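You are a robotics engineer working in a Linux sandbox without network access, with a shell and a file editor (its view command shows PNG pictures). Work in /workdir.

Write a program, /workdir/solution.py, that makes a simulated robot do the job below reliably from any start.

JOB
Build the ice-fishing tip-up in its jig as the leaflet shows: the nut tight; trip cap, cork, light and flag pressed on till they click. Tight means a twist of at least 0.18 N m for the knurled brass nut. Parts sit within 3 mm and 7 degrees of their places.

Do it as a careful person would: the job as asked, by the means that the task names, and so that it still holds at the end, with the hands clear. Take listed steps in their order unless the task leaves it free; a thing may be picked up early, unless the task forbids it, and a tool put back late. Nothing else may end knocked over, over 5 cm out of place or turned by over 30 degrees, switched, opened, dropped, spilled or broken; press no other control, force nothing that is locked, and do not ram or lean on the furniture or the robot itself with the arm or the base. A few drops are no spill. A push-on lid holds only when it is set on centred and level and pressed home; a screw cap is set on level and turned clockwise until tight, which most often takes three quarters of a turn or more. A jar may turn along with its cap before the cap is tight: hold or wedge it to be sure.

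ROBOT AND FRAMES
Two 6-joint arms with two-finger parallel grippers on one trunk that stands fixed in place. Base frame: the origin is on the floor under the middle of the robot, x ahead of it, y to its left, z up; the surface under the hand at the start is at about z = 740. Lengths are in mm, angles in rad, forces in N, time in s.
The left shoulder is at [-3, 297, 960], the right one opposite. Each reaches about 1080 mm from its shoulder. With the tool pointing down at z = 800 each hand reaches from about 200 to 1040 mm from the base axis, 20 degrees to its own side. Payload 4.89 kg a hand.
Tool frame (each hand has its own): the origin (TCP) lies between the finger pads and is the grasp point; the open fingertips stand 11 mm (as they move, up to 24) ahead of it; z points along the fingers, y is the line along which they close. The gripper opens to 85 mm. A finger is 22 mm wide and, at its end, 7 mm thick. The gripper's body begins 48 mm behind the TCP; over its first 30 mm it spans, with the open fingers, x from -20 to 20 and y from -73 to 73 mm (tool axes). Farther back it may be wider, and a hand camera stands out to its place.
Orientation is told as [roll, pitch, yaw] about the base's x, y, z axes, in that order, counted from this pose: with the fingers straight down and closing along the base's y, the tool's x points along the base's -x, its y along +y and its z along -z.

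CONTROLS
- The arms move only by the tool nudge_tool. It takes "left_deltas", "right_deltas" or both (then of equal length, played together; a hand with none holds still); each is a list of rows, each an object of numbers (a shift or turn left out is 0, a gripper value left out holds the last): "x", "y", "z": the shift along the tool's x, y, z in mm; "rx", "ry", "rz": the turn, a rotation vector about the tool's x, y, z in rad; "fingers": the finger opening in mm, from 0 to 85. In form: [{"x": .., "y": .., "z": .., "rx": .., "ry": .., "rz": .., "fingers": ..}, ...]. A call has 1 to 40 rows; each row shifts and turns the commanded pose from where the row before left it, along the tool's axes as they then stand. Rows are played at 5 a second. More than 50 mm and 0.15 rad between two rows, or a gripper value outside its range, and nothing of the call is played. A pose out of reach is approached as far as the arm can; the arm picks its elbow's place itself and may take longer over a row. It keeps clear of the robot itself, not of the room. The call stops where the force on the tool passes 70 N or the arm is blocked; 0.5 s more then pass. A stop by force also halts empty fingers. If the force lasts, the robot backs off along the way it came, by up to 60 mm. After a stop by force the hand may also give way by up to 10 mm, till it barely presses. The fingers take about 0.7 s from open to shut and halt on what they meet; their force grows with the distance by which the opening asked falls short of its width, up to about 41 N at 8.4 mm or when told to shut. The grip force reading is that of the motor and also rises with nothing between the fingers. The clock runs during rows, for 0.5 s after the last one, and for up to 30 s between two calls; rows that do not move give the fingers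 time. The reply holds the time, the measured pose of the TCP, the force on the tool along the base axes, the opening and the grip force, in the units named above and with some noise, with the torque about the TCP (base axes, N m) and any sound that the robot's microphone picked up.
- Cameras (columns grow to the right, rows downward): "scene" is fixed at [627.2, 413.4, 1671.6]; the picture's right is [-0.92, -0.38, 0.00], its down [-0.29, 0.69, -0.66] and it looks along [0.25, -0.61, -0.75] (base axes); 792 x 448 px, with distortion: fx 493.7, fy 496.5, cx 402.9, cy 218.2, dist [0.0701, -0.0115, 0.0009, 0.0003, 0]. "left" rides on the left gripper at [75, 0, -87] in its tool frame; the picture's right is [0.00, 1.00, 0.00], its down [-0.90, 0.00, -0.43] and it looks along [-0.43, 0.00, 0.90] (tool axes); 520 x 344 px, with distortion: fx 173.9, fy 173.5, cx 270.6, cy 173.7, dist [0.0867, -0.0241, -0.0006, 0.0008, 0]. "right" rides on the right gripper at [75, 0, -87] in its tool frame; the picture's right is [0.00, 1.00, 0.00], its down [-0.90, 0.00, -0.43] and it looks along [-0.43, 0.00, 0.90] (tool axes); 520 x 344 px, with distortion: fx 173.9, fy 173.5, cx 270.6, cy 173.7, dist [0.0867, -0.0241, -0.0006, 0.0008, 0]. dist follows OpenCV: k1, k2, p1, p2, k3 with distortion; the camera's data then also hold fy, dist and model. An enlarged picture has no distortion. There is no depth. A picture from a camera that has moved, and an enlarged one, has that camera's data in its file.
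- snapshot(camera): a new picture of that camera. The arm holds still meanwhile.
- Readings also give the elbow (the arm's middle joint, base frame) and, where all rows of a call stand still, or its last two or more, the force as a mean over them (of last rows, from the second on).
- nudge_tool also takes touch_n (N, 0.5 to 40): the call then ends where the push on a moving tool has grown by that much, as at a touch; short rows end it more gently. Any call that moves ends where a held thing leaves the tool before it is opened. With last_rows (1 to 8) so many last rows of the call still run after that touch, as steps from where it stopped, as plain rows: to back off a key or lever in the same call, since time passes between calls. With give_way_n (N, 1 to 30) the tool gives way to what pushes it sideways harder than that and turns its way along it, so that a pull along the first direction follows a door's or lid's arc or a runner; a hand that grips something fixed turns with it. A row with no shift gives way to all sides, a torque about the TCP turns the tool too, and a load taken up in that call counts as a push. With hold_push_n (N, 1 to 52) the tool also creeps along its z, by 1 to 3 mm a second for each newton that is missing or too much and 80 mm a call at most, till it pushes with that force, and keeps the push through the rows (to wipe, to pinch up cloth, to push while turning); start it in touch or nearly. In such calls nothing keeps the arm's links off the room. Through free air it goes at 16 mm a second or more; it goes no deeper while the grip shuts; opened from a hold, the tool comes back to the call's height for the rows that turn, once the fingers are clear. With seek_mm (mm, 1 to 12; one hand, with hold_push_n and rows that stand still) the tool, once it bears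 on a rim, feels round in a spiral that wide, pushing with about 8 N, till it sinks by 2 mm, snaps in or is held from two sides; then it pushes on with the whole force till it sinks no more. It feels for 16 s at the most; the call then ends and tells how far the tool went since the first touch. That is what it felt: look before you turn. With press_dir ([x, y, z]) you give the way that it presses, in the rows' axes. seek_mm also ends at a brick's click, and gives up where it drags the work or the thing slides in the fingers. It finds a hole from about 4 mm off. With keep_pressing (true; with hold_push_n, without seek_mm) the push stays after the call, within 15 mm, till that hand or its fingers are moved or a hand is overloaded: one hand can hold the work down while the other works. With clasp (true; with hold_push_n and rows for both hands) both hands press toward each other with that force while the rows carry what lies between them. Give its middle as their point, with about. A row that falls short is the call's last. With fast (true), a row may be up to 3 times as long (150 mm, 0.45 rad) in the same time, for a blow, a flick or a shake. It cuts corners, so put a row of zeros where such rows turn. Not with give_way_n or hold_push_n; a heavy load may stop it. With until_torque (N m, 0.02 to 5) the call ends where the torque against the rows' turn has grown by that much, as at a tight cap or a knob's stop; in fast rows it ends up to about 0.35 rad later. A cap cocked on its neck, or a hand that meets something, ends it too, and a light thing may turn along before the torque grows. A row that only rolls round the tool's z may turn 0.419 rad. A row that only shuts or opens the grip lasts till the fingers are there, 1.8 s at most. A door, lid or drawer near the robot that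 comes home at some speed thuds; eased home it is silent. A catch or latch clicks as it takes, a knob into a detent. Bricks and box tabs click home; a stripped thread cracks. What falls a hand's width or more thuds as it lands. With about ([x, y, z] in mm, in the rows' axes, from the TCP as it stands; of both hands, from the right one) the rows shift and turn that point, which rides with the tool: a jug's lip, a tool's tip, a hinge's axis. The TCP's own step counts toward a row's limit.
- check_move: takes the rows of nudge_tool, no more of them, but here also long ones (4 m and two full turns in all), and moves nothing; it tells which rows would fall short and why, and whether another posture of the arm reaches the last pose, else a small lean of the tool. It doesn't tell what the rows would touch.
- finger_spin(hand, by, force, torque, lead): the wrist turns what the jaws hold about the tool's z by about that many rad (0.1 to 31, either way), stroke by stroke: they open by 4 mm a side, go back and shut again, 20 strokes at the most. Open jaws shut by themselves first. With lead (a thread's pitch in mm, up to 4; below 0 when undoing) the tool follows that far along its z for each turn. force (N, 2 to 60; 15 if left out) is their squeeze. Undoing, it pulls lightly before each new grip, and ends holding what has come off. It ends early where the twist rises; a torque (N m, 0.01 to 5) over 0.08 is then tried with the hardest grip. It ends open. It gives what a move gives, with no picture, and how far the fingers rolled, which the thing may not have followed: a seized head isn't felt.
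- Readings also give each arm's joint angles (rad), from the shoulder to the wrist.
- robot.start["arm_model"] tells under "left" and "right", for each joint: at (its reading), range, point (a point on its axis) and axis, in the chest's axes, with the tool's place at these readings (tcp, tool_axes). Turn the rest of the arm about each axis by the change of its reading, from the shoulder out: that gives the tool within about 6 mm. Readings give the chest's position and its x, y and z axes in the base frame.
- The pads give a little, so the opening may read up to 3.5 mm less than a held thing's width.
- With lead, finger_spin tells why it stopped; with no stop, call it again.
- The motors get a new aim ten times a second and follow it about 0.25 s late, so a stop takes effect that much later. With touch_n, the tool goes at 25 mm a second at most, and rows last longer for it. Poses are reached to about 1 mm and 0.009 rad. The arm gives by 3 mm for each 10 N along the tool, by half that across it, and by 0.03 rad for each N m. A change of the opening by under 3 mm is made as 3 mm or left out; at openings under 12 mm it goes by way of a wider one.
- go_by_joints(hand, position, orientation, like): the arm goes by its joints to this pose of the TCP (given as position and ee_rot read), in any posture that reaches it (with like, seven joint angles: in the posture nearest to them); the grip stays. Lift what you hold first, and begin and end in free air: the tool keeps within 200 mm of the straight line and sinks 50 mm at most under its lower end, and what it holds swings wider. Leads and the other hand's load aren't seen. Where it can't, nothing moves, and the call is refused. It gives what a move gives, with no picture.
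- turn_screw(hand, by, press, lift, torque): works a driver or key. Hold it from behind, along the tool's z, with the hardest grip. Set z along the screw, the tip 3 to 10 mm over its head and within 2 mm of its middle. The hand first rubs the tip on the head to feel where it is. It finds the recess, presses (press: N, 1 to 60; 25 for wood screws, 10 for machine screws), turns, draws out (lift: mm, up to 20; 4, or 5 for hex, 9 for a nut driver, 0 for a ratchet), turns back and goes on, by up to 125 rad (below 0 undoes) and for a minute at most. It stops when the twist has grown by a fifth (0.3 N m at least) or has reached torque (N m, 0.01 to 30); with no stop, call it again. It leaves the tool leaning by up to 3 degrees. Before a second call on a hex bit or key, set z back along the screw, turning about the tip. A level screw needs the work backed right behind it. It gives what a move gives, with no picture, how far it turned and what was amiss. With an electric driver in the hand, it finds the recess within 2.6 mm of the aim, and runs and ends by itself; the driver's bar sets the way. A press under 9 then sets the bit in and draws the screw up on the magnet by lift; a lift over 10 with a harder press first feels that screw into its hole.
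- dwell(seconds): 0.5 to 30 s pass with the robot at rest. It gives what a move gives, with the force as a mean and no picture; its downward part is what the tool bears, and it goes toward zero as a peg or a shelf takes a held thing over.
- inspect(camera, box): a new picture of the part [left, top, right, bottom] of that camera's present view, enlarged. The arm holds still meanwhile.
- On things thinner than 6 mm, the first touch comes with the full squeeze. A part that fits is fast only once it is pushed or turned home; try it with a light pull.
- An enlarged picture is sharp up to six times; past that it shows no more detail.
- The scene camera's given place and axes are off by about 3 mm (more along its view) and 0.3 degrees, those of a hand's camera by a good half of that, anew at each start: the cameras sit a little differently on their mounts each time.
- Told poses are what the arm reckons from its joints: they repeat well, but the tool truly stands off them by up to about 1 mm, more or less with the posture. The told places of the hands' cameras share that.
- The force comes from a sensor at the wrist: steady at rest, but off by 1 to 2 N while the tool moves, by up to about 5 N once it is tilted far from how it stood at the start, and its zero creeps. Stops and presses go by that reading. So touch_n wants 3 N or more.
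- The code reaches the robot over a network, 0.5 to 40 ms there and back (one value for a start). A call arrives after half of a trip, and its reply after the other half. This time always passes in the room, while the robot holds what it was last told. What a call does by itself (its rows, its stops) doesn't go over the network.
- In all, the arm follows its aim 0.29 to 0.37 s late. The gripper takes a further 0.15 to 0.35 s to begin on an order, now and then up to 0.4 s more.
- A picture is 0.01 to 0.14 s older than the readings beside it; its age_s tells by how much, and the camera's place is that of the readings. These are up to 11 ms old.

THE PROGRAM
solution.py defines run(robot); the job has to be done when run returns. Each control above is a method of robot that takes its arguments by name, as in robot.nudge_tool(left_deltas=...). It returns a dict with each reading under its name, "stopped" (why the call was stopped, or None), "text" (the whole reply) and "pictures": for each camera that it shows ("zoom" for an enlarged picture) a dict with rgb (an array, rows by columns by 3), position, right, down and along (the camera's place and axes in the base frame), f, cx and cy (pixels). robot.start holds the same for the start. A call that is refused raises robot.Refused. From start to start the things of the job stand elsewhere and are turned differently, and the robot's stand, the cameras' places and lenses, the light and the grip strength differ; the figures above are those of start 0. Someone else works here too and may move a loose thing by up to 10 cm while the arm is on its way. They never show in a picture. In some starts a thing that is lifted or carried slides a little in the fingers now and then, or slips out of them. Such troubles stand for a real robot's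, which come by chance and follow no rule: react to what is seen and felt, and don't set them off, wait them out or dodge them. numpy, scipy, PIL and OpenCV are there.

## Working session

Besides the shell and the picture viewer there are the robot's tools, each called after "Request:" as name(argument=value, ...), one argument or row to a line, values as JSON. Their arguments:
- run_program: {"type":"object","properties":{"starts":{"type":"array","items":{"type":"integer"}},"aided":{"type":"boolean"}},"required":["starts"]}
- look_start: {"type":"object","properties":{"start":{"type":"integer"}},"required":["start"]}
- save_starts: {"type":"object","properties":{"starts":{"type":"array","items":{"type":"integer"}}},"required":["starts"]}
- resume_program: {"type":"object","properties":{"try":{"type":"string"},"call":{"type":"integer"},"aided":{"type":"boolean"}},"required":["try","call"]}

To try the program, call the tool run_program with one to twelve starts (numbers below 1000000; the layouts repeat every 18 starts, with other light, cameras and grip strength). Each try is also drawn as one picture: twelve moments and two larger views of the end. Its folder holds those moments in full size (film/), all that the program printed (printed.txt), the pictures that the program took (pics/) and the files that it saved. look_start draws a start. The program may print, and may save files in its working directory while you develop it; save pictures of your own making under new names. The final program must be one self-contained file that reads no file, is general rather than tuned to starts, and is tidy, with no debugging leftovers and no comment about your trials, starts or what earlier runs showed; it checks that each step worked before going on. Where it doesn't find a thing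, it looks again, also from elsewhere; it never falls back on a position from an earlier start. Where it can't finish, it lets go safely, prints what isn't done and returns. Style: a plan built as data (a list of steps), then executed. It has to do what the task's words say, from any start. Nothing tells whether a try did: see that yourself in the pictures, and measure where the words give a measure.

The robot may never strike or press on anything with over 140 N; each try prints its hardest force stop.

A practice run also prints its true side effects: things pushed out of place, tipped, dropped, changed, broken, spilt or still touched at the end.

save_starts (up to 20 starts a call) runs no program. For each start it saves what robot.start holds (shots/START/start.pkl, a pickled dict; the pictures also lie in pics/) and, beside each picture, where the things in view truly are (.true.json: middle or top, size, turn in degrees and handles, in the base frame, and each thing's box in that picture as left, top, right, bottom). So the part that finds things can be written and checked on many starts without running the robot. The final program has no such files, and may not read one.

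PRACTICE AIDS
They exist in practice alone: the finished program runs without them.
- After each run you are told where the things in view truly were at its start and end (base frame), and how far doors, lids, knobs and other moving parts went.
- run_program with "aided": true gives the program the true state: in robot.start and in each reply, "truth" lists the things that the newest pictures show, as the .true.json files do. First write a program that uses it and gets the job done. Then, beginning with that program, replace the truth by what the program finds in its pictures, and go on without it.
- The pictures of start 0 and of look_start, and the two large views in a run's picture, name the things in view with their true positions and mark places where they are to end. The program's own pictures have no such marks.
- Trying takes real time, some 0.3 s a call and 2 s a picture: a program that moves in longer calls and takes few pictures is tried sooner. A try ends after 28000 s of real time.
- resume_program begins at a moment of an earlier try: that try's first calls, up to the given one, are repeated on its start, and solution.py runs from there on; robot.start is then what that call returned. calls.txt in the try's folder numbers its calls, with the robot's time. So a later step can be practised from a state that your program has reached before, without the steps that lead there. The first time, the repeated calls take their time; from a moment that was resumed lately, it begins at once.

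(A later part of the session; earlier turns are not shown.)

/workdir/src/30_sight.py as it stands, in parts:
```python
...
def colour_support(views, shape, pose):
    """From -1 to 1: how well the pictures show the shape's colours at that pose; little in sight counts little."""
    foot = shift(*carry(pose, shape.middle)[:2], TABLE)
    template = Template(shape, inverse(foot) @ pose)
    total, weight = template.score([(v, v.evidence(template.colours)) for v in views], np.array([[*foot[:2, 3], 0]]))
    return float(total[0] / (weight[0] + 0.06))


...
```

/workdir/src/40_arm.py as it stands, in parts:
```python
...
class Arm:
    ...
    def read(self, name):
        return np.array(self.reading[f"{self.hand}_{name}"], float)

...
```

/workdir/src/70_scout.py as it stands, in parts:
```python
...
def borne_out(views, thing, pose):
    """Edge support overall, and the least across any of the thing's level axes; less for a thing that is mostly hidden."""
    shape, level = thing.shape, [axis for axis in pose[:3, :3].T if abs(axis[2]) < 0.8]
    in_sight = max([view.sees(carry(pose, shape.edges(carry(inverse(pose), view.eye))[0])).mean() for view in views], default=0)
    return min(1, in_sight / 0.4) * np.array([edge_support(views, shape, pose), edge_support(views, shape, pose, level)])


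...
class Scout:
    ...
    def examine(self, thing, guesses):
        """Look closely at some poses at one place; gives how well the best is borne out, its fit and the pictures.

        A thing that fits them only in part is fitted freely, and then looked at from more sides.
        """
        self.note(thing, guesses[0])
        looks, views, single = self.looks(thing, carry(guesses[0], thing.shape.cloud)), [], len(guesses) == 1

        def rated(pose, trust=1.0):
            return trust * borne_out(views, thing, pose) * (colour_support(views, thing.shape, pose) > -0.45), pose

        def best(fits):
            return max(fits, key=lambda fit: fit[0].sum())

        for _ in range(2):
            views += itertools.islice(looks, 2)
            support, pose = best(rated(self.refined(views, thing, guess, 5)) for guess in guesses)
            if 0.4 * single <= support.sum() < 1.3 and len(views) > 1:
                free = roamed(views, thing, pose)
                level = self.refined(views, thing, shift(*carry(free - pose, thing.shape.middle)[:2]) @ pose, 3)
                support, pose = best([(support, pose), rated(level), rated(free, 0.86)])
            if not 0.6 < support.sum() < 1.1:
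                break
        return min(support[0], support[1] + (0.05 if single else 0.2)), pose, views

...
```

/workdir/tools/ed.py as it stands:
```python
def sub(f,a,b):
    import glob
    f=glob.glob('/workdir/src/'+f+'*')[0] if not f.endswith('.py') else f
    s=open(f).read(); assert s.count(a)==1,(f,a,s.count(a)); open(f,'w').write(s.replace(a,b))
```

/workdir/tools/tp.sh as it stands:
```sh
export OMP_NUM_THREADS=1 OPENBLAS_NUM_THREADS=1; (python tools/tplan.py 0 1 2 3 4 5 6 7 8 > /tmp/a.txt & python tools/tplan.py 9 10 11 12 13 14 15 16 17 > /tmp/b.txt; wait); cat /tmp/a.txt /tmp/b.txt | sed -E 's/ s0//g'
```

```bash
cd /workdir && cat src/25_plan.py src/80_hand.py src/90_build.py
```

```text
# ---------------------------------------------------------------------------
# The leaflet, step by step.
# ---------------------------------------------------------------------------

@dataclass(frozen=True, eq=False)
class Step:
    """The part goes to seat, a pose in the frame of base. It first engages entry mm above that.

    It counts as seen there from a score of proof on.
    """
    part: Thing
    base: Thing
    seat: np.ndarray
    entry: float
    finish: str
    proof: float = 0.32

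    def goal(self, bench):
        return bench.poses[self.base] @ self.seat


PLAN = [
    Step(SHAFT, JIG, shift(z=5), 24, "lay"),
    Step(SPOOL, SHAFT, shift(z=29.7), 129, "lay"),
    Step(RED_WASHER, SHAFT, shift(z=66), 93, "lay"),
    Step(TUBE, SHAFT, shift(z=70), 89, "lay"),
    Step(PALE_STICK, SHAFT, shift(z=106) @ turn(Z, 90), 53, "lay"),
    Step(ORANGE_STICK, SHAFT, shift(z=106) @ turn(Z, 180), 43, "lay"),
    Step(STEEL_WASHER, SHAFT, shift(z=126), 33, "lay", proof=0.7),
    Step(NUT, SHAFT, shift(z=130), 29, "screw"),
    Step(CAP, SHAFT, shift(z=149.5), 9, "press"),
    Step(CORK, ORANGE_STICK, shift(PEG_HOLES["white"], 0, 6), 14, "press"),
    Step(LIGHT, ORANGE_STICK, shift(PEG_HOLES["green"], 0, 6), 14, "press", proof=0.26),
    Step(FLAG, ORANGE_STICK, shift(PEG_HOLES["red"], 0, 6), 14, "press"),
]
# ---------------------------------------------------------------------------
# Handling: take a part, keep track of it in the fingers, and put it down.
# ---------------------------------------------------------------------------

TOUCH = 5.0
GRIPPED = np.array([0.4, 0.5, 0.4, 0.4, 0.7, 0.5])
SLIDING = np.array([3, 0.3, 3, 0.3, 3, 0.3])


@dataclass
class Hold:
    """A part in the fingers: where it came from, its pose in the hand, and how pictures misread that pose."""
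    part: Thing
    transfer: Transfer
    origin: np.ndarray
    held: np.ndarray
    misread: np.ndarray = field(default_factory=lambda: np.eye(4))


def centred(held, grip):
    """The pose in the hand after the fingers have pushed the part to their middle and squared it."""
    frame = held @ grip.frame
    squared = about(frame[:3, 3], swing(frame[:3, 1], Y * np.sign(frame[1, 1])))
    return shift(y=-frame[1, 3]) @ squared @ held


def fallen(part, pose):
    """The pose brought straight down to the table."""
    return shift(z=TABLE - underside(part, pose)) @ pose


def spin_of(views, shape, pose):
    """Degrees by which a round part with a bar or a cloth has turned about its own axis."""
    give, fits = np.array([0.5, 0.5, 0.5, 0.5, 0.5, 4]), []
    for yaw in range(-20, 21, 5):
        fitted = fit_edges(views, shape, pose @ turn(Z, yaw), give, 3, pose[:3, :3])
        fits.append((edge_support(views, shape, fitted) + 0.04 * (yaw == 0), heading((inverse(pose) @ fitted)[:3, 0])))
    return max(fits)[1]


class Handler(Scout):
    hold = None

    @property
    def load(self):
        return self.hold and (self.hold.part.shape, self.hold.held)

    def is_holding(self):
        return self.arm.opening > self.hold.transfer.grip.width - 5

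    def take(self, part, transfer, views, fitted=True):
        """Grasp and lift a loose part that the views show; fitted asks for its exact pose in the hand."""
        arm, pose = self.arm, self.bench.poses[part]
        self.set_fingers(transfer.opening)
        self.bench = replace(self.bench, failures=self.bench.failures + (transfer.tool_at(pose),))
        self.travel(transfer.tool_at(pose, HOVER))
        last = self.without([arm.look(carry(pose, part.shape.hull))], part)
        pose = self.refined(views + last, part, pose, 2.5)
        if edge_support(last, part.shape, settled(last, part, pose, 2.5)) < SEEN:
            raise Trouble(f"the {part.name} has moved")
        self.note(part, pose)
        self.grasp(part, transfer)
        if fitted:
            self.learn_hold()
        lifted = shift(z=3) @ arm.aim
        arm.play([lifted] + straight(lifted, transfer.tool_at(pose, HOVER), 10))
        self.check_grip()

    def grasp(self, part, transfer):
        """From the hovering pose, close the fingers on a part."""
        arm, pose = self.arm, self.bench.poses[part]
        tool, above = transfer.tool_at(pose), transfer.tool_at(pose, HOVER)
        if not arm.play(straight(arm.aim, above) + straight(above, tool, 6), touch_n=TOUCH + 2):
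            arm.settle(tool)
        if np.linalg.norm((arm.pose - tool)[:3, 3]) < 3:
            if part.is_thin and carry(tool, fingers_shape(0).hull)[:, 2].min() > underside(part, pose) - 0.5:
                grounded = arm.line(shift(z=-5) @ tool, 0.5, touch_n=3.5)
                arm.line(shift(z=0.8) @ arm.aim if grounded else tool)
            arm.fingers(0)
            self.hold = Hold(part, transfer, pose, centred(inverse(arm.pose) @ pose, transfer.grip))
            if self.is_holding() and arm.opening < transfer.grip.width + (2 if transfer.grip.skew is None else 10):
                return self.note(part, None)
            self.hold = None
            arm.fingers(transfer.opening)
        arm.line(above, 12)
        raise Trouble(f"the {part.name} wasn't grasped")

    def hand_view(self):
        near = carry(self.hold.held, self.hold.part.shape.cloud)
        near = near[np.linalg.norm(near, axis=1) < 130]
        return self.without([self.arm.look(carry(self.arm.pose, near))], self.hold.part)

    def learn_hold(self):
        """Refine the pose in the hand, and note how a free fit reads it, if the part is well seen there."""
        hold, views = self.hold, self.hand_view()
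        shape, tool = hold.part.shape, views[0].tool
        pose = fit_edges(views, shape, tool @ hold.held, GRIPPED, 2.5, tool[:3, :3])
        read = fit_edges(views, shape, pose, SLIDING, 4, tool[:3, :3])
        if edge_support(views, shape, read) > BORNE_OUT and np.linalg.norm(carry(read - pose, shape.middle)) < 4.5:
            hold.held, hold.misread = inverse(tool) @ pose, inverse(pose) @ read

    def follow_slide(self):
        """Look whether the part has slid, swung or spun in the fingers; take account of it, and tell about how much.

        A change that hardly shows in the picture is as likely a trick of the light, and is passed over.
        """
        hold, views = self.hold, self.hand_view()
        shape, tool = hold.part.shape, views[0].tool
        before = hold.held @ hold.misread

        def fit(slide):
            pose = fit_edges(views, shape, tool @ slide @ before, SLIDING, 4, tool[:3, :3])
            return (edge_support(views, shape, pose) + edge_support(views, shape, pose, [tool[:3, 0], tool[:3, 2]])) / 2, pose

        support, pose = fit(np.eye(4))
        slides = [shift(x, 0, z) for x, z in ((-5, 0), (5, 0), (0, 5), (0, -5), (-5, 5), (5, 5))]
        if support < 0.7:
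            slides += [about(Z * 15, turn(Y, angle)) for angle in range(-45, 46, 5)]
        other, other_pose = max(map(fit, slides), key=lambda result: result[0])
        if other > support + 0.15:
            support, pose = other, other_pose
        if support < SEEN + 0.05:
            raise Trouble(f"the {hold.part.name} has turned in the fingers")
        moved = seen_shift(views[0], shape, tool @ before, pose)
        if moved > 0.9:
            hold.held = inverse(tool) @ pose @ inverse(hold.misread)
        if hold.part in (CAP, FLAG):
            spin = spin_of(views, shape, pose)
            hold.held = hold.held @ turn(Z, spin)
            moved = max(moved, abs(spin))
        return moved

    def follow_touch(self, rise):
        """A touch shows the part to be that much higher than was thought; the error lies along the line of sight."""
        hold = self.hold
        sight = unit((hold.held[:3, 3] - self.arm.mount[:3, 3]) * (1, 0, 1))
        slope = sight @ self.arm.pose[2, :3]
        hold.held = shift(*sight * np.clip(rise * slope / (slope ** 2 + 0.08), -5, 5)) @ hold.held

    def check_grip(self):
        if not self.is_holding():
            raise Trouble(f"the {self.hold.part.name} has slipped out")

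    def bring(self, goal, height):
        """Carry the part to a height over a pose."""
        self.travel(shift(z=height) @ goal @ inverse(self.hold.held))
        self.check_grip()

    def height(self, goal):
        """How far the held part is above a pose."""
        return (self.arm.pose @ self.hold.held)[2, 3] - goal[2, 3]

    def lower(self, goal, to, force=TOUCH, step=1.0):
        """Go down till the part is at that height over a pose, or touches."""
        self.check_grip()
        self.arm.line(shift(z=to - self.height(goal)) @ self.arm.aim, step, touch_n=force)
        self.check_grip()

    def let_go(self, pose, leave):
        arm, hold = self.arm, self.hold
        arm.fingers(max(hold.transfer.grip.width, arm.opening) + LETTING_GO)
        self.hold = None
        self.note(hold.part, pose)
        arm.line(shift(*leave * HOVER) @ arm.aim, 12, touch_n=2 * TOUCH)

    def set_down(self, goal, leave, anyhow=False):
        """Put the part down by touch."""
        self.bring(goal, 20 + ENTRY_GAP)
        self.lower(goal, 10, step=4)
        if self.height(goal) < 13:
            self.lower(goal, -6, 3.5)
        if self.height(goal) > 9 and not anyhow:
            self.arm.line(shift(z=20) @ self.arm.aim)
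            raise Trouble(f"something lies where the {self.hold.part.name} was to be put")
        self.let_go(goal, leave)

    def free_hand(self):
        """After trouble: put back what is still held, or note about where it fell."""
        arm, hold = self.arm, self.hold
        if hold is None:
            return
        arm.call("dwell", seconds=1.5)
        if arm.opening > 2:
            hold.transfer = replace(hold.transfer, grip=replace(hold.transfer.grip, width=arm.opening))
        goal = hold.transfer.grip.squared(hold.origin)
        if self.bench.room(shift(z=4) @ goal @ inverse(hold.held), arm.opening) <= 0:
            goal = hold.transfer.tool_at(hold.origin) @ hold.held
            goal = shift(z=max(0, TABLE - underside(hold.part, goal))) @ goal
        try:
            self.check_grip()
            self.set_down(goal, hold.transfer.come, anyhow=True)
        except Trouble:
            pose = fallen(hold.part, arm.pose @ hold.held)
            if self.is_holding():
                arm.line(pose @ inverse(hold.held), 4, touch_n=TOUCH)
            self.let_go(pose, Z)
# ---------------------------------------------------------------------------
# Building: bring each part to its seat, finish it and check it.
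# ---------------------------------------------------------------------------

ATTEMPTS = 10
NUT_TORQUE, THREAD_PITCH = 0.3, 1.25
PRESSES = (14.0, 22.0, 32.0)
SEATED = 3.5


def is_askew(error):
    return np.hypot(*error[:2, 3]) > 4 or np.linalg.norm(turn_of(error)) > math.radians(6)


def seat_fit(views, step, goal):
    """Score and pose of a part that sits on or over its seat, however high and however turned."""
    shape, turns = step.part.shape, step.part.period and step.part is not SHAFT
    give = np.array([1, 1, 3, 1, 1, 2 if turns else 0.01])

    def fit(height, yaw):
        pose = fit_edges(views, shape, shift(z=height) @ goal @ turn(Z, yaw), give, 3.5)
        level = edge_support(views, shape, pose, [Z])
        return (level + edge_support(views, shape, pose)) / 2 + 0.12 * (height == 0) + 0.04 * (yaw == 0), height, level, pose

    heights = range(0, min(step.entry, 40), 5)
    fits = [fit(height, 0) for height in heights]
    if turns:
        _, height, level, _ = max(fits, key=lambda result: result[0])
        widest = step.part.period / 2 if step.finish == "press" else 24
        yaws = spaced(-widest, widest, math.degrees(6 / shape.half[0]))
        fits += [fit(*place) for place in itertools.product([height] if level > BORNE_OUT else heights, yaws)]
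    _, _, level, pose = max(fits, key=lambda result: result[0])
    return (level + 0.6 * colour_support(views, shape, pose)) * (level > SEEN), pose


class Builder(Handler):
    """Offered is the transfer that last brought a part to its seat, with its goal in the seat's frame."""
    offered = None
    fastened = False

    def persist(self, work, step):
        """Repeat some work on a step till it tells that it is done."""
        for attempt in range(ATTEMPTS):
            try:
                if work(step):
                    return
            except Trouble as trouble:
                print(f"Setback: {trouble}.")
                self.free_hand()
                if attempt == 3 or isinstance(trouble, Bump):
                    self.look_again([later.part for later in PLAN[PLAN.index(step) + 1:]])
        raise Trouble(f"the {step.part.name} can't be put in place")

    def clear(self, step):
        """Before building, move a part that lies on the jig, or would be roofed or shut in by the growing tip-up."""
        part, later = step.part, foreseen(self.bench, step)
        if (pose := self.bench.poses.get(part)) is None:
            self.locate(part)
            return False
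        site = [JIG] + PARTS[:PARTS.index(part)]
        apart = min(gap((part.shape, pose), (thing.shape, fallen(thing, later.poses[thing])), 120) for thing in site)
        if apart < 120 and (apart < 10 or not (building(later, step).search(pose, EASY) or staging(later, step, later))):
            self.stage(step, self.locate(part))
        return True

    def stage(self, step, views):
        """Move a part to where it is easy to take, if there is a way."""
        if transfer := staging(self.bench, step, foreseen(self.bench, step)):
            self.take(step.part, transfer, views, fitted=False)
            self.set_down(transfer.goal, transfer.leave)
        return bool(transfer)

    def neighbours(self, step):
        """The later steps whose parts lie close to this part or to its seat, nearest first."""
        poses, shape = self.bench.poses, step.part.shape
        gaps = {later: min(gap((later.part.shape, poses[later.part]), (shape, pose), 70)
                           for pose in (poses[step.part], step.goal(self.bench)))
                for later in PLAN[PLAN.index(step) + 1:] if later.part in poses}
        return sorted((later for later in gaps if gaps[later] < 70), key=gaps.get)

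    def fetch(self, step):
        """Take the part with a hold that builds it in; where there is none, first move it or a neighbour."""
        part = step.part
        for moves in range(4):
            views = self.locate(part)
            self.bench = replace(self.bench, ghosts=())
            planner, pose = building(self.bench, step), self.bench.poses[part]
            transfer = planner.search(pose, EASY + 2 * moves)
            if not transfer and moves < 3 and self.stage(step, views):
                continue
            if transfer := transfer or planner.search(pose):
                self.take(part, transfer, views)
                return transfer
            if not any(self.stage(later, self.locate(later.part)) for later in self.neighbours(step)):
                break
        raise Trouble(f"there is no way to take the {part.name}")

    def build(self, step):
        """One round of work on a step: bring the part, or check it and mend what is amiss."""
        finish, mend = {"lay": (self.lay, self.lay_anew), "screw": (self.screw, self.screw_anew),
                        "press": (self.press, self.press_on_top)}[step.finish]
        pose = self.offered and self.find_on_seat(step)
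        seat, clicked = step.goal(self.bench), self.offered and step.finish == "press" and self.has_clicked()
        error = None if pose is None else inverse(seat) @ pose
        if clicked and pose is None:
            self.bench = replace(self.bench, ghosts=()).but({step.part: seat})
        elif pose is None or is_askew(error) and step.finish != "lay" and not self.fastened:
            self.find_hole(step)
            transfer = self.fetch(step)
            self.enter(step, transfer)
            finish(transfer)
            return False
        else:
            transfer, pose = replace(self.offered, goal=seat @ self.offered.goal), pose @ self.offered.goal
            seated = error[2, 3] < SEATED and (self.fastened or step.finish == "lay" and not is_askew(error))
            if not (seated or clicked):
                mend(step, transfer, pose)
                return False
            if is_askew(error):
                print(f"The {step.part.name} is fast, but seems to stand askew.")
        self.offered = None
        return True

    def find_hole(self, step):
        """Tightening and pressing shift the flag stick, so its holes are looked at anew."""
        if step.base is ORANGE_STICK:
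            views = self.close_looks(step.base, carry(step.goal(self.bench), [Z * 14]), border=40)
            pose = fit_edges(views, step.base.shape, self.bench.poses[step.base], np.array([1, 1, 0.3, 0.2, 0.2, 1.5]), 4)
            if edge_support(views, step.base.shape, pose) < SEEN:
                raise Trouble(f"the hole for the {step.part.name} isn't seen")
            self.note(step.base, pose)

    def enter(self, step, transfer):
        """Set the part on the shaft or into its hole: by sight, then also by touch and feel."""
        arm, goal = self.arm, transfer.goal
        inside = step.entry - min(9, step.entry / 2)
        self.bring(goal, step.entry + ENTRY_GAP)
        self.offered = replace(transfer, goal=inverse(step.goal(self.bench)) @ goal)
        self.fastened, arm.heard = False, ""
        wiggle = partial(self.wiggle, goal, 47 if step.part is SHAFT else 3)
        for remedy in (None, None, partial(self.feel, 4), wiggle, partial(self.feel, 7)):
            if self.follow_slide() > 4:
                self.bring(goal, step.entry + ENTRY_GAP)
                self.follow_slide()
            arm.settle(shift(z=step.entry + 5) @ goal @ inverse(self.hold.held), point=self.hold.held[:3, 3])
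            self.lower(goal, max(inside - 3, transfer.slide))
            rise = step.entry - 1 - self.height(goal)
            if remedy and self.height(goal) > inside:
                remedy()
                self.lower(goal, min(self.height(goal) - 1, max(inside - 3, transfer.slide)))
            if self.height(goal) <= inside:
                return
            arm.line(shift(z=step.entry + ENTRY_GAP - self.height(goal)) @ arm.aim, 8)
            self.follow_touch(rise)
        raise Trouble(f"the {step.part.name} doesn't go in")

    def push(self, poses, force, **options):
        """Go through poses while pushing straight down."""
        arm = self.arm
        arm.play(poses, hold_push_n=force, press_dir=[float(v) for v in -arm.aim[2, :3]], **options)
        self.check_grip()

    def feel(self, width):
        self.push([self.arm.aim] * 2, 8, seek_mm=width)

    def wiggle(self, goal, degrees):
        """Turn the part to and fro under a light push, till its sides meet their guides."""
        start, centre = self.arm.aim, goal[:3, 3]
        angles = degrees * np.sin(np.linspace(0, 2 * math.pi, 40))
        poses = [about(centre, turn(Z, angle)) @ start for angle in angles]
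        free = itertools.takewhile(lambda pose: self.bench.room(pose, self.arm.opening) > 0, poses[1:])
        self.push(poses[:1] + list(free), TOUCH, until_torque=0.4)

    def lay(self, transfer):
        """Lower the part till it rests, or as far as the fingers have room."""
        goal = transfer.goal
        for degrees in (0, 1.2, 3):
            if degrees and self.height(goal) > transfer.slide + 3:
                self.wiggle(goal, degrees)
            if self.height(goal) > transfer.slide + 3:
                self.lower(goal, transfer.slide or -3, TOUCH + 3, 3)
        self.let_go(goal, transfer.leave)

    def hover_over(self, transfer, pose):
        """Go to where the hand left the part, and give the transfer that takes it from there."""
        transfer = replace(transfer, come=transfer.leave, opening=transfer.grip.width + LETTING_GO)
        self.set_fingers(transfer.opening)
        self.travel(transfer.tool_at(pose, HOVER))
        return transfer

    def lay_anew(self, step, transfer, pose):
        """Take hold of a part that has stuck on its way down, lift it a little, and set it straight."""
        transfer = self.hover_over(transfer, pose)
        self.note(step.part, pose)
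        self.grasp(step.part, transfer)
        self.arm.line(shift(z=3) @ self.arm.aim)
        self.arm.line(shift(z=self.height(transfer.goal)) @ transfer.goal @ inverse(self.hold.held), touch_n=2 * TOUCH)
        self.lay(transfer)

    def screw(self, transfer):
        """Lower the nut onto the thread, let go of it and tighten it."""
        self.lower(transfer.goal, 0, 4)
        height = self.height(transfer.goal)
        self.arm.fingers(transfer.grip.width + 8)
        self.note(self.hold.part, transfer.goal)
        self.hold = None
        self.tighten(transfer, height)

    def screw_anew(self, step, transfer, pose):
        """Go on turning the nut; one that went tight too high up is first turned back."""
        height = (pose - transfer.goal)[2, 3]
        self.hover_over(transfer, shift(z=height) @ transfer.goal)
        self.arm.line(transfer.tool_at(shift(z=height) @ transfer.goal), 6, touch_n=TOUCH)
        if self.fastened:
            self.arm.call("finger_spin", hand=HAND, by=-4, force=40, torque=2 * NUT_TORQUE, lead=-THREAD_PITCH)
        self.tighten(transfer, height)

    def tighten(self, transfer, height):
        """With the hand centred on the shaft, turn the nut till the twist has risen."""
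        arm = self.arm
        for _ in range(5):
            arm.settle(transfer.tool_at(shift(z=max(height, 0.5)) @ transfer.goal))
            arm.call("finger_spin", hand=HAND, by=20, force=20, torque=NUT_TORQUE, lead=THREAD_PITCH)
            self.fastened = "rose to the torque" in arm.reading["text"]
            if self.fastened:
                break
            height -= 18 * THREAD_PITCH / (2 * math.pi)
        arm.line(shift(z=HOVER) @ arm.aim, 12, touch_n=2 * TOUCH)

    def has_clicked(self):
        return "snap" in self.arm.heard or "click" in self.arm.heard

    def press(self, transfer):
        """Press the part down ever harder till it clicks, unless it slides in the fingers."""
        goal = transfer.goal
        for force in PRESSES:
            if not self.has_clicked() and self.height(goal) > -4:
                self.lower(goal, self.height(goal) - 8 - force, force)
        self.fastened = self.has_clicked()
        self.let_go(goal, transfer.leave)

    def press_on_top(self, step, transfer, pose):
        """Press on the part's top with the shut fingertips, harder than any of the catches needs."""
        arm, others = self.arm, self.bench.but({step.part: None})
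        top = carry(pose, Z * step.part.shape.hull[:, 2].max())
        azimuth = heading(top - others.kinematics.base)
        tools = [facing(top, azimuth, tilt, roll, fingertip(0), 0) for tilt in (0, 10, 20, 30) for roll in (0, 90, -90)]
        self.set_fingers(0)
        if not any(others.room(tool, 0) > 3 and self.go(shift(z=15) @ tool) for tool in tools):
            raise Trouble(f"the top of the {step.part.name} is out of reach")
        above = arm.aim
        arm.line(shift(z=-20) @ above, 2, touch_n=TOUCH)
        self.fastened = bool(arm.line(shift(z=-39) @ arm.aim, 1, touch_n=40)) or self.has_clicked()
        arm.line(above, 12)

    def find_on_seat(self, step):
        """The part's pose on or over its seat, or None. The same pictures serve to place the shaft anew."""
        part, goal, shaft = step.part, step.goal(self.bench), self.bench.poses.get(SHAFT)
        points = carry(goal, part.shape.cloud)
        views = self.close_looks(part, np.vstack([points, carry(goal, [Z * (step.entry + 2)])]))
        score, pose = seat_fit(views, step, goal)
        if score < step.proof + 0.15 * (pose[2, 3] > goal[2, 3] + SEATED):
            if part in self.bench.poses:
                self.note(part, fallen(part, self.bench.poses[part]))
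            self.bench = replace(self.bench, ghosts=tuple((part.shape, shift(z=height) @ goal) for height in (0, 15)))
            return None
        high = pose[2, 3] - goal[2, 3]
        self.bench = replace(self.bench, ghosts=()).but({part: shift(z=-high * (high < SEATED)) @ pose})
        if step.base is SHAFT:
            give = np.array([0.3, 0.3, 0.1, 0.3, 0.3, 0.01])
            self.note(SHAFT, fit_edges(self.without(views, SHAFT), SHAFT.shape, shaft, give, 2))
        return pose

    def withdraw(self):
        """Leave the hand empty, open and well clear of the work."""
        self.free_hand()
        if not any(self.go(pose) for pose in self.retreats()):
            self.arm.line(shift(z=HOVER) @ self.arm.aim, 12, touch_n=TOUCH)
        self.set_fingers(OPEN)


def park(robot):
    """Take the idle arm out of the way."""
    arm = Arm(robot, OTHER_HAND)
    arm.line(shift(*arm.pose[:2, 3], 1150) @ FINGERS_DOWN)
    arm.line(shift(330, 520, 1150) @ FINGERS_DOWN)


def run(robot):
    builder, todo = Builder(robot), list(PLAN)
    try:
        park(robot)
        builder.survey()
        for step in PLAN[1:]:
            builder.persist(builder.clear, step)
        for step in PLAN:
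            builder.persist(builder.build, step)
            todo.remove(step)
    except (Trouble, robot.Refused) as trouble:
        print(f"Giving up: {trouble}.")
    try:
        builder.withdraw()
    except (Trouble, robot.Refused) as trouble:
        print(f"The hand isn't clear: {trouble}.")
    print(f"Not done: {', '.join(step.part.name for step in todo)}." if todo else "The tip-up is built.")
```

```bash
cd /workdir && python - <<'E'
exec(open('tools/ed.py').read())
sub('70', '''        def rated(pose, trust=1.0):
            return trust * borne_out(views, thing, pose) * (colour_support(views, thing.shape, pose) > -0.45), pose
''','''        def rated(pose, trust=1.0, least_colour=-0.7):
            return trust * borne_out(views, thing, pose) * (colour_support(views, thing.shape, pose) > least_colour), pose
''')
sub('70','rated(free, 0.86)','rated(free, 0.86, -0.5)')
E
time bash tools/tp.sh; cat exp/drop.py; cat exp/debug.py
```

```text
import random as _random
_R={}
def _rng(b):
    if 'r' not in _R:
        _R['r']=r=_random.Random(int(abs(b.arm.robot.start['right_position'][0]*1000+b.arm.lens['f']*1000))+SALT)
        _R['todo']=set(r.sample(PARTS,NDROP))|set(ALWAYS); log('INJECT will drop',[p.name for p in _R['todo']])
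    return _R['r']
_bring=Handler.bring
def bring(self,goal,height):
    r=_rng(self); p=self.hold.part; arm=self.arm
    if p in _R['todo']:
        _R['todo'].discard(p); u=r.choice([0,0,r.uniform(0.1,0.6),r.uniform(0.6,1)])
        poses=self.bench.route(arm.aim,arm.read("joint angles")[JOINTS],shift(z=height)@goal@inverse(self.hold.held),arm.opening,self.load) or []
        arm.play(poses[:round(u*len(poses))])
        log('INJECT drop',p.name,'at share %.2f'%u,np.round(arm.pose[:3,3]))
        arm.fingers(arm.opening+8); arm.fingers(0); raise Trouble('injected drop')
    return _bring(self,goal,height)
Handler.bring=bring
SALT,NDROP,ALWAYS=0,4,[]
import pickle, time, re, traceback, os
np.set_printoptions(precision=2,suppress=True,linewidth=200)
LOG=open('log.txt','w'); T0=time.time(); TRUTH={}; NCALL=[0]; NPIC=[0]
NAMES={t.name:t for t in [JIG,HOLDER,RACK]+PARTS}
def log(*a): print(*a,file=LOG,flush=True)
_print=print
class Spy:
    def __init__(s,robot): s._r=robot; s.start=robot.start; s.Refused=robot.Refused
    def __getattr__(s,n):
        f=getattr(s._r,n)
        def g(**k):
            r=f(**k); NCALL[0]+=1
            for t in r.get('truth') or []: TRUTH[t['name']]=t
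            if n!='inspect':
                rows=k.get('right_deltas') or []
                opt={a:(np.round(b,2).tolist() if isinstance(b,list) else b) for a,b in k.items() if not a.endswith('deltas') and a!='hand'}
                extra=[l for l in r['text'].split('\n') if l and not l.startswith(('left_','right_','clock','chest','right joints','left joints'))]
                fi=rows[0].get('fingers') if rows else None
                ex=' '.join(extra).replace("the force on the tool changed by as much as was asked; the commanded pose now lies on the row's line, as far along as the tool got",'TOUCH').replace(' (right hand)','')
                log(f"  {NCALL[0]} {'' if n=='nudge_tool' else n} n{len(rows)}{'' if fi is None else ' f%.0f'%fi} {opt or ''} t={r['clock']:.0f} p={r['right_position']} F={r['right_force']} w={r['right_width']}", ex[:400])
            return r
        return g
def draw(v,S,P,im,col=(255,255,0),r=3):
    p,_=S.edges(carry(inverse(P),v.eye)); p=carry(P,p); p=p[v.sees(p)]
    for u in v.project(p): cv2.circle(im,tuple(int(round(a*4)) for a in u),r,col,-1,cv2.LINE_AA,2)
SHAPES={id(t.shape):t for t in NAMES.values()}
LAST={}
def record(who,t,views,pose,out,axes=np.eye(3),note=''):
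    shape=t.shape
    d=(carry(out,shape.middle)-carry(pose,shape.middle))@axes; a=np.degrees(turn_of(out@inverse(pose)))@axes
    tr=TRUTH.get(t.name); NPIC[0]+=1
    log(f"FIT {NPIC[0]} {who} {t.name.split()[-1]} moved {np.round(d,1)} {np.round(a,1)} edge {edge_support(views,shape,out):.2f}/{edge_support(views,shape,out,list(axes.T)):.2f} at {np.round(out[:3,3],1)}", '' if not tr or 'centre' not in tr else f"err {np.round(carry(out,shape.middle)-tr['centre'],1)}"+(f" yaw {heading(out[:3,0]):.1f}/{tr.get('yaw')}" if who in('seat','hole') and t.period else ''),note)
    if not views: return
    ims=[]
    for v in views[-3:]:
        im=v.rgb.copy(); draw(v,shape,out,im); ims.append(cv2.resize(im,(640,424),interpolation=cv2.INTER_AREA))
    cv2.imwrite(f'fit{NPIC[0]:03d}.jpg',np.hstack(ims)[:,:,::-1])
    pickle.dump(dict(name=t.name,who=who,pose=pose,out=out,axes=axes,views=[dict(jpg=cv2.imencode('.jpg',v.rgb,[1,97])[1],f=v.focal,c=v.centre,tool=v.tool,camera=v.camera,w=[w for w in range(90) if fingers_shape(w) is v.fingers[0]][0],covers=[(SHAPES[id(s)].name if id(s) in SHAPES else 'stand',p) for s,p in v.covers]) for v in views]),open(f'fit{NPIC[0]:03d}.pkl','wb'))
def around(cls,name,before=None,after=None):
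    f=getattr(cls,name)
    def g(self,*a,**k):
        memo=before(self,*a) if before else None
        try: r=f(self,*a,**k)
        except Trouble as e:
            if after and name=='follow_slide': after(self,memo,'FAILED',*a)
            raise
        if after: after(self,memo,r,*a)
        return r
    setattr(cls,name,g)
def say(name,show=lambda *a:''): return lambda b,*a: log(f'> {name}',show(b,*a),f'[{time.time()-T0:.0f}s]')
def tdesc(b,part,tr,*a):
    t=tr.tool_at(b.bench.poses[part]); u=tr.goal@inverse(tr.held)
    return f"{part.name} cost {tr.cost:.1f} w{tr.grip.width:.0f}{' skew' if tr.grip.skew is not None else ''} tilt {angle_between(t[:3,2],-Z):.0f}/{angle_between(u[:3,2],-Z):.0f} slide {tr.slide} goal {np.round(tr.goal[:3,3],1)}"
around(Handler,'take',say('take',tdesc)); around(Scout,'locate',say('locate',lambda b,t:t.name))
for n in ('enter','set_down','feel','wiggle','lay_anew','screw_anew','press_on_top','search','look_again','withdraw'): around(Builder,n,say(n))
around(Scout,'close_looks',None,lambda b,m,r,*a:LAST.update(views=r))
around(Handler,'hand_view',None,lambda b,m,r,*a:LAST.update(views=r))
around(Scout,'refined',None,lambda b,m,r,views,t,pose,w:w<3 and record('hover',t,views[-1:],pose,r))
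around(Scout,'examine',None,lambda b,m,r,t,g:record('confirm',t,r[2],g[0],r[1],note=f'n{len(g)} score {r[0]:.2f} up {np.round(r[1][2,:3],1)}'))
def held_after(who):
    def f(b,m,r):
        T=LAST['views'][0].tool; h=b.hold
        record(who,h.part,LAST['views'],T@m,T@h.held@(h.misread if who=='slide' else np.eye(4)),T[:3,:3],f"misread {np.round(T[:3,:3].T@carry(T@h.held@h.misread-T@h.held,h.part.shape.middle),1)} {r}" if who=='learn' else r if isinstance(r,str) else f'shift {r:.1f}')
    return f
around(Handler,'learn_hold',lambda b:b.hold.held,held_after('learn'))
around(Handler,'follow_slide',lambda b:b.hold.held@b.hold.misread,held_after('slide'))
def seat_after(b,m,r,st):
    vs=b.without(LAST['views'],st.part); record('seat',st.part,vs,m,m if r is None else r,note='NOT FOUND' if r is None else f'askew {is_askew(inverse(m)@r)} fastened {b.fastened}')
around(Builder,'find_on_seat',lambda b,st:st.goal(b.bench),seat_after)
around(Builder,'find_hole',lambda b,st:b.bench.poses[st.base],lambda b,m,r,st:st.base is ORANGE_STICK and record('hole',st.base,LAST['views'],m,b.bench.poses[st.base]))
def low_before(b,goal,*a):
    p=b.arm.pose@b.hold.held; return f"from {np.round(p[:3,3]-goal[:3,3],1)} lean {np.round(np.degrees(turn_of(p@inverse(goal))),1)}"
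around(Handler,'lower',low_before,lambda b,m,r,goal,*a:log('   lower',np.round(a,1),m,'height %.1f'%b.height(goal)))
def spot_after(b,m,r,thing,views,*a):
    P=b.bench.poses.get(thing); tr=TRUTH.get(thing.name)
    log('spot',thing.name,r,'' if P is None else f"q {quality(views,thing.shape,P):.2f} at {np.round(P[:3,3])} up {np.round(P[2,:3],1)} {'' if not tr else np.round(carry(P,thing.shape.middle)-tr['centre'],1)}",f'[{time.time()-T0:.0f}s]')
around(Scout,'spot',None,spot_after)
def save(b,work,st):
    pickle.dump(dict(call=NCALL[0],poses={t.name:p for t,p in b.bench.poses.items()},stands=b.bench.stands,mat=b.bench.mat,kin=b.bench.kinematics.__dict__,mount=b.arm.mount,aim=b.arm.aim,lens=b.arm.lens),open(f'state_{work.__name__}{PLAN.index(st)}.pkl','wb'))
    if work.__name__=='build': log('STEP',PLAN.index(st),st.part.name,'call',NCALL[0])
around(Builder,'persist',save)
def print(*a,file=None,**k):
    if file is None: log('PRINT',*a)
    _print(*a,file=file,**k)
_run=run
def run(robot):
    robot=Spy(robot)
    for t in robot.start.get('truth',[]): TRUTH[t['name']]=t
    _run(robot)Traceback (most recent call last):
  File "/workdir/tools/tplan.py", line 31, in <module>
    tr=building(B,st).search(B.poses[st.part],EASY)
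  File "src/60_grasp.py", line 177, in search
    for grip, tool, cost in holds(self.part, pose, grips, upright_tool):
                            ~~~~~^^^^^^^^^^^^^^^^^^^^^^^^^^^^^^^^^^^^^^
  File "src/60_grasp.py", line 79, in holds
    for aside, inset in pad_spots(tilt, bite, part.is_thin):
                        ~~~~~~~~~^^^^^^^^^^^^^^^^^^^^^^^^^^
  File "src/60_grasp.py", line 58, in pad_spots
    for aside in [8 * np.sign(sine)] if by_corner else [7 * sine] + [0] * (abs(tilt) > 35):
                                                                    ~~~~^~~~~~~~~~~~~~~~~~
TypeError: can't multiply sequence by non-int of type 'numpy.bool'
Traceback (most recent call last):
  File "/workdir/tools/tplan.py", line 31, in <module>
    tr=building(B,st).search(B.poses[st.part],EASY)
  File "src/60_grasp.py", line 177, in search
    for grip, tool, cost in holds(self.part, pose, grips, upright_tool):
                            ~~~~~^^^^^^^^^^^^^^^^^^^^^^^^^^^^^^^^^^^^^^
  File "src/60_grasp.py", line 79, in holds
    for aside, inset in pad_spots(tilt, bite, part.is_thin):
                        ~~~~~~~~~^^^^^^^^^^^^^^^^^^^^^^^^^^
  File "src/60_grasp.py", line 58, in pad_spots
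    for aside in [8 * np.sign(sine)] if by_corner else [7 * sine] + [0] * (abs(tilt) > 35):
                                                                    ~~~~^~~~~~~~~~~~~~~~~~
TypeError: can't multiply sequence by non-int of type 'numpy.bool'

real	0m0.373s
user	0m0.647s
sys	0m0.060s
```

```bash
cd /workdir && python - <<'E'
exec(open('tools/ed.py').read())
sub('60','''    for aside in [8 * np.sign(sine)] if by_corner else [7 * sine] + [0] * (abs(tilt) > 35):
''','''    for aside in [8 * np.sign(sine)] if by_corner else [7 * sine, 0] if abs(tilt) > 35 else [7 * sine]:
''')
E
time bash tools/tp.sh
```

```text
0 18s nut 0.4 t15/15 w28 (0s) | ligh 0.6 t0/1 w18 (1s)
1 27s EARLY spoo 1.6 t15/15 w24 | EARLY ligh 1.7 t15/15 w6 | cap 2.2 t0/0 w68 (5s)
2 22s EARLY cork 1.3 t23/22 w20 | stic 3.2 t0/0 w22 (1s)
3 21s ligh 1.2 t0/1 w6 (2s)
4 37s nut 0.2 t15/15 w28 (0s) | cap 2.1 t0/0 w68 (5s) | ligh 3.9 t45/47 w16 (10s)
5 20s nut 0.1 t15/15 w28 (0s) | ligh 1.2 t1/1 w49 (3s)
6 23s EARLY stic 1.1 t23/23 w22 | EARLY cork 1.5 t15/11 w20 | nut 0.3 t23/23 w28 (0s) | ligh 0.6 t0/1 w18 (1s)
7 41s EARLY spoo 0.6 t0/0 w58 | EARLY stic 0.4 t0/0 w22 | nut 0.2 t23/22 w28 (0s) | cap 3.1 t15/15 w68 (4s) | ligh 4.7 t38/36 w16 (2s) | flag 0.9 t2/5 w21 (2s)
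8 21s EARLY cap 0.5 t15/15 w16 | flag 0.9 t15/15 w21 (1s)
9 18s cork 1.4 t23/21 w20 (1s)
10 25s EARLY cork 3.2 t1/2 w20 | ligh 0.6 t0/1 w18 (1s) | flag 1.1 t15/15 w21 (1s)
11 22s EARLY flag 1.9 t9/12 w21 | stic 2.1 t30/30 w22 (1s)
12 55s EARLY ligh 4.4 t45/45 w6 | cork 2.3 t3/4 w36 (4s) | flag 3.0 t9/15 w21 (1s)
13 24s EARLY flag 1.1 t23/20 w21 | ligh 0.9 t15/15 w16 (1s)
14 34s EARLY cork 3.9 t17/5 w20 | EARLY flag 1.0 t1/10 w21 | stic 4.1 t23/23 w22 (1s) | nut 0.1 t15/15 w28 (0s) | ligh 1.7 t0/1 w16 (2s)
15 26s EARLY spoo 1.0 t15/15 w58 | nut 0.9 t23/23 w28 (1s) | ligh 1.0 t8/7 w16 (1s) | flag 3.5 t8/8 w21 (3s)
16 24s EARLY stic 0.5 t0/0 w22 | EARLY flag 1.7 t23/25 w21 | cork 0.6 t8/6 w20 (1s) | ligh 0.6 t8/8 w18 (1s)
17 21s nut 0.1 t15/15 w28 (0s) | cork 2.9 t38/8 w36 (5s) | ligh 0.5 t8/5 w18 (1s)
real	4m9.020s
user	7m55.772s
sys	0m0.710s
```

```bash
cd /workdir && ls runs/022_start5 | grep state | xargs; ls runs/022_start0 | grep state | xargs; ls runs/022_start4 | grep state | xargs; for s in 5 0 4; do echo == $s; grep -E "FIT.*confirm.*washer|PRINT" runs/022_start$s/log.txt | tail -5 | cut -c1-220; done; cat src/20_parts.py
```

```text
state_build0.pkl state_build1.pkl state_build2.pkl state_clear1.pkl state_clear10.pkl state_clear11.pkl state_clear2.pkl state_clear3.pkl state_clear4.pkl state_clear5.pkl state_clear6.pkl state_clear7.pkl state_clear8.pkl state_clear9.pkl
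state_build0.pkl state_build1.pkl state_build2.pkl state_build3.pkl state_build4.pkl state_build5.pkl state_build6.pkl state_clear1.pkl state_clear10.pkl state_clear11.pkl state_clear2.pkl state_clear3.pkl state_clear4.pkl state_clear5.pkl state_clear6.pkl state_clear7.pkl state_clear8.pkl state_clear9.pkl
state_build0.pkl state_build1.pkl state_build2.pkl state_clear1.pkl state_clear10.pkl state_clear11.pkl state_clear2.pkl state_clear3.pkl state_clear4.pkl state_clear5.pkl state_clear6.pkl state_clear7.pkl state_clear8.pkl state_clear9.pkl
== 5
PRINT Setback: there is no way to take the red drag washer.
FIT 31 confirm washer moved [ 0.1 -0.1  0.1] [0. 0. 0.] edge 0.97/0.90 at [ 900.  -189.2  744.1] err [ 0.9 -0.2 -1. ] n1 score 0.97 up [-0.  0.  1.]
PRINT Setback: there is no way to take the red drag washer.
PRINT Giving up: the red drag washer can't be put in place.
PRINT Not done: red drag washer, black guide tube, pale cross stick, orange flag stick, steel top washer, knurled brass nut, black trip cap, hook cork, green strike light, red signal flag.
== 0
PRINT Setback: there is no way to take the steel top washer.
FIT 42 confirm washer moved [ 0. -0. -0.] [0. 0. 0.] edge 0.78/0.67 at [898.3 -40.9 738.6] err [-0.8  0.1 -1.5] n1 score 0.78 up [0. 0. 1.]
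PRINT Setback: there is no way to take the steel top washer.
PRINT Giving up: the steel top washer can't be put in place.
PRINT Not done: steel top washer, knurled brass nut, black trip cap, hook cork, green strike light, red signal flag.
== 4
PRINT Setback: there is no way to take the red drag washer.
FIT 23 confirm washer moved [-0.1 -0.  -0.1] [-0. -0. -0.] edge 0.71/0.44 at [ 908.  -148.3  740.7] err [-0.1 -0.3 -2.4] n1 score 0.71 up [ 0. -0.  1.]
PRINT Setback: there is no way to take the red drag washer.
PRINT Giving up: the red drag washer can't be put in place.
PRINT Not done: red drag washer, black guide tube, pale cross stick, orange flag stick, steel top washer, knurled brass nut, black trip cap, hook cork, green strike light, red signal flag.
# ---------------------------------------------------------------------------
# The kit. A part's frame has its origin under the part and z up, as it is built in.
# ---------------------------------------------------------------------------

TABLE = 740.0
UPRIGHT, UPSIDE_DOWN, ON_SIDE = np.eye(4), turn(X, 180), turn(Y, 90)


@dataclass(frozen=True, eq=False)
class Rest:
    """A way of lying about: how the thing is tipped, after how many degrees it looks the same, and its support."""
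    tipped: np.ndarray
    period: float = 360.0
    lift: float = 0.0


@dataclass(frozen=True, eq=False)
class Grip:
    """Where the pads meet a part. The frame's y is the closing line and its x runs along the part.

    A grip that doesn't build only serves to move the part. With a skew, the pads come at an angle and square it.
    """
    frame: np.ndarray
    width: float
    builds: bool = True
    skew: np.ndarray = None

    def squared(self, pose):
        """The part's pose once the fingers have shut."""
        return pose if self.skew is None else pose @ self.frame @ self.skew @ inverse(self.frame)


@dataclass(frozen=True, eq=False)
class Thing:
    """Rests are in order of likelihood. It looks the same when turned about z by a multiple of period.

    Let go in one of its leanings, it tips over onto its next side.
    """
    name: str
    shape: Shape
    rests: tuple
    grips: tuple = ()
    period: int = 360
    reversible: bool = False
    leanings: tuple = ()

    @property
    def is_thin(self):
        return self.shape.half.min() < 3

    def likes(self, pose, step=30):
        """The poses in which it would look just as in this one."""
        sides = [UPRIGHT] + [about(self.shape.middle, UPSIDE_DOWN)] * self.reversible
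        return [pose @ turn(Z, yaw) @ side for side in sides for yaw in np.arange(0, 360, self.period or step)]

    def laid(self, rest):
        """Its pose in that rest, over the origin of a table's frame."""
        middle = carry(rest.tipped, self.shape.middle)
        return shift(-middle[0], -middle[1], rest.lift - carry(rest.tipped, self.shape.hull)[:, 2].min()) @ rest.tipped


def grips_round(z, diameter, step=15, builds=True, skew=None):
    return tuple(Grip(shift(z=z) @ turn(Z, a) @ turn(Y, -90), diameter, builds, skew) for a in range(0, 180, step))


def moving_grips(*sections):
    """Further grips for a round part that lies on its side, at some (z, diameter) sections."""
    skews = [None] + [turn(Z, angle) for angle in (-40, -25, 25, 40)]
    return sum((grips_round(z, diameter, builds=False, skew=skew) for z, diameter in sections for skew in skews), ())


def grip_ends(length):
    return (Grip(shift(z=length / 2) @ turn(X, 90), length, builds=False),)


def ring(x, z, diameter, colour=None, bore=0.0):
    return Round((z - 0.05, z + 0.05), diameter, colour, bore, shift(x))


def stick(length, bridge, colour):
    """A stick along x with a half lap; bridge is the height range that is left in the middle."""
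    return [Block((11.3, length / 2), 22, (0, 19.6), colour), Block((-11.3, -length / 2), 22, (0, 19.6), colour),
            Block(22.6, 22, bridge, colour), ring(0, bridge[0], 8.6), ring(0, bridge[1], 8.6)]


def stick_grips():
    """Grips for building, for a far reach at a slant, and shallow ones for turning a stick over."""
    places = (-27, 27, -60, 60, -90, 90)
    return (tuple(Grip(shift(x, 0, 10), 22.0, builds=abs(x) < 40) for x in places)
            + tuple(Grip(shift(x, 0, 17), 22.0, False, turn(X, roll)) for x in places for roll in (-21, -13, 13, 21))
            + tuple(Grip(shift(x, 0, 1), 22.0, builds=False) for x in places)
            + tuple(Grip(shift(x, y, 10) @ turn(X, 90), 20.0, builds=False) for x in places for y in (-8, 8)))


def jig_solids():
    solids = [Block(70, 250, (0, 4.3), "wood"), Block(48, 48, (4.3, 28.2), "umber"), Block(16, 16, (28.15, 28.25))]
    for end in (-1, 1):
        solids.append(Block(40, (end * 98, end * 112), (4.3, 109.6), "wood"))
        solids += [Block((side * 11.5, side * 20), (end * 98, end * 112), (109.6, 120), "umber") for side in (-1, 1)]
    return solids


STICK_RESTS = (Rest(UPRIGHT), Rest(turn(X, 90)), Rest(turn(X, -90)), Rest(UPSIDE_DOWN))
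STICK_LEANINGS = tuple(Rest(turn(X, roll)) for roll in (-36, 36, -126, 126))
WASHER_RESTS = (Rest(UPRIGHT, 0, lift=14), Rest(UPRIGHT, 0))
PEG_HOLES = {"green": -105.0, "white": -62.0, "red": 105.0}

JIG = Thing("jig", Shape(jig_solids(), 7), (Rest(UPRIGHT, 180),))
HOLDER = Thing("shaft holder", Shape([Block(200, 40, (0, 23.5), "wood")], 7), (Rest(UPRIGHT, 180),))
RACK = Thing("washer rack", Shape([Block(106, 24, (0, 3.5), "wood"), Block(106, (3, 7), (3.5, 14), "wood"),
                                   Block(106, (-7, -3), (3.5, 14), "wood")], 5), (Rest(UPRIGHT, 180),))
STAND_SHEET = Block(420, 3, (0, 305), "paper", shift(y=-94.5) @ turn(X, -29.1))
STAND = Thing("leaflet stand", Shape([Block(420, 192, (0, 1.5), "paper"), STAND_SHEET], 18), (Rest(UPRIGHT),))
STAND_RIBS = Shape([Block(8, (-80, 0), (0, 200), pose=shift(x, 96) @ turn(X, 28)) for x in (-126, 126)], 12)

SHAFT = Thing("spool shaft", Shape([
    Block(15, 15, (0, 24), "brass"), Round((24, 28.7), 28, "brass"), Round((28.7, 127), 8, "steel"),
    Round((127, 157.5), 8, "steel"), Round((157.5, 158.5), (8, 6), "steel")], 3.5),
    (Rest(UPRIGHT, 0, lift=5), *(Rest(turn(Y, 94) @ turn(Z, roll)) for roll in (0, 30, 60))),
    grips_round(140, 8) + grips_round(100, 8) + grips_round(55, 8), 90)
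SPOOL = Thing("line spool", Shape([
    Round((0, 2.6), 58, "white", 9), Round((2.6, 19.3), 51.4), Round((19.3, 22), 58, "white"),
    Round((22, 35.7), 24, "white", 9)], 4),
    (Rest(UPRIGHT, 0), Rest(UPSIDE_DOWN, 0), Rest(ON_SIDE)), grips_round(29, 24) + grips_round(13, 58) + grip_ends(36), 0)
RED_WASHER = Thing("red drag washer", Shape([Round((0, 3.8), 28, "red", 9)], 2.5),
                   WASHER_RESTS, grips_round(3.8, 28), 0, reversible=True)
TUBE = Thing("black guide tube", Shape([Round((0, 35.7), 18, "black", 9)], 2.5),
             (Rest(UPRIGHT, 0), Rest(ON_SIDE, 180)), grips_round(26, 18) + grips_round(18, 18) + grip_ends(36), 0,
             reversible=True)
PALE_STICK = Thing("pale cross stick", Shape(stick(270, (0, 9.6), "pale"), 5),
                   STICK_RESTS, stick_grips(), 180, leanings=STICK_LEANINGS)
ORANGE_STICK = Thing("orange flag stick", Shape(
    stick(250, (10, 19.6), "orange") + [ring(x, 19.65, 20, colour, 6.3) for colour, x in PEG_HOLES.items()], 5),
    STICK_RESTS, stick_grips(), leanings=STICK_LEANINGS)
STEEL_WASHER = Thing("steel top washer", Shape([Round((0, 3.8), 22, "steel", 9)], 2.5),
                     WASHER_RESTS, grips_round(3.8, 22), 0, reversible=True)
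NUT = Thing("knurled brass nut", Shape([Round((0, 3.5), 18, "brass", 8), Round((3.5, 13.7), 27.7, "brass", 8)], 2.5),
            (Rest(UPRIGHT, 0), Rest(UPSIDE_DOWN, 0), Rest(ON_SIDE)),
            grips_round(9, 28) + grips_round(4.5, 28, builds=False) + grips_round(12.7, 28, builds=False), 0)
CAP = Thing("black trip cap", Shape([
    Round((0, 17.7), 16, "black"), Round((-34, 34), 3.2, "steel", pose=shift(z=14.4) @ ON_SIDE)], 2.5),
    (Rest(UPRIGHT, 180), Rest(UPSIDE_DOWN, 180), Rest(turn(X, 90))),
    tuple(Grip(shift(z=10) @ turn(Z, a) @ turn(Y, -90), 16.0) for a in (0, -15, 15)) + grip_ends(18)
    + (Grip(shift(z=14.4) @ turn(Z, 90) @ turn(Y, -90), 68.0, builds=False),
       Grip(shift(z=4) @ turn(Z, 90) @ turn(Y, -90), 16.0, builds=False)), 180)
CORK = Thing("hook cork", Shape([Round((0, 14.2), 5.8, "pale"), Round((14.2, 35.8), (18.2, 20.5), "pale")], 2.5),
             (Rest(turn(Y, 86)), Rest(UPSIDE_DOWN, 0)),
             grips_round(30, 20) + moving_grips((39, 20), (24, 19.5), (6, 6), (-1, 6)) + grip_ends(36), 0)
LIGHT = Thing("green strike light", Shape([
    Round((0, 13.8), 5.7, "black"), Round((13.8, 32), 17.7, "black"), Round((32, 44), 16, "green"),
    Round((44, 49), (16, 8), "green")], 2.5), (Rest(turn(Y, 91)),),
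    grips_round(30, 18) + moving_grips((47, 16), (39, 16), (28, 18), (19, 18), (6, 6), (-1, 6)) + grip_ends(49), 0)
FLAG = Thing("red signal flag", Shape([
    Round((0, 13.5), 5.7, "steel"), Round((13.5, 35.3), 20.6, "red"), Round((35.3, 113), 4.2, "white"),
    Round((113, 127.5), 12, "red"), Block((2, 50), 1, (65, 105), "red")], 3),
    (Rest(turn(Y, 92) @ turn(Z, 80)), Rest(turn(Y, 92) @ turn(Z, -80))),
    grips_round(30, 21, step=5) + moving_grips((24, 21), (6, 6), (120, 12)))
```

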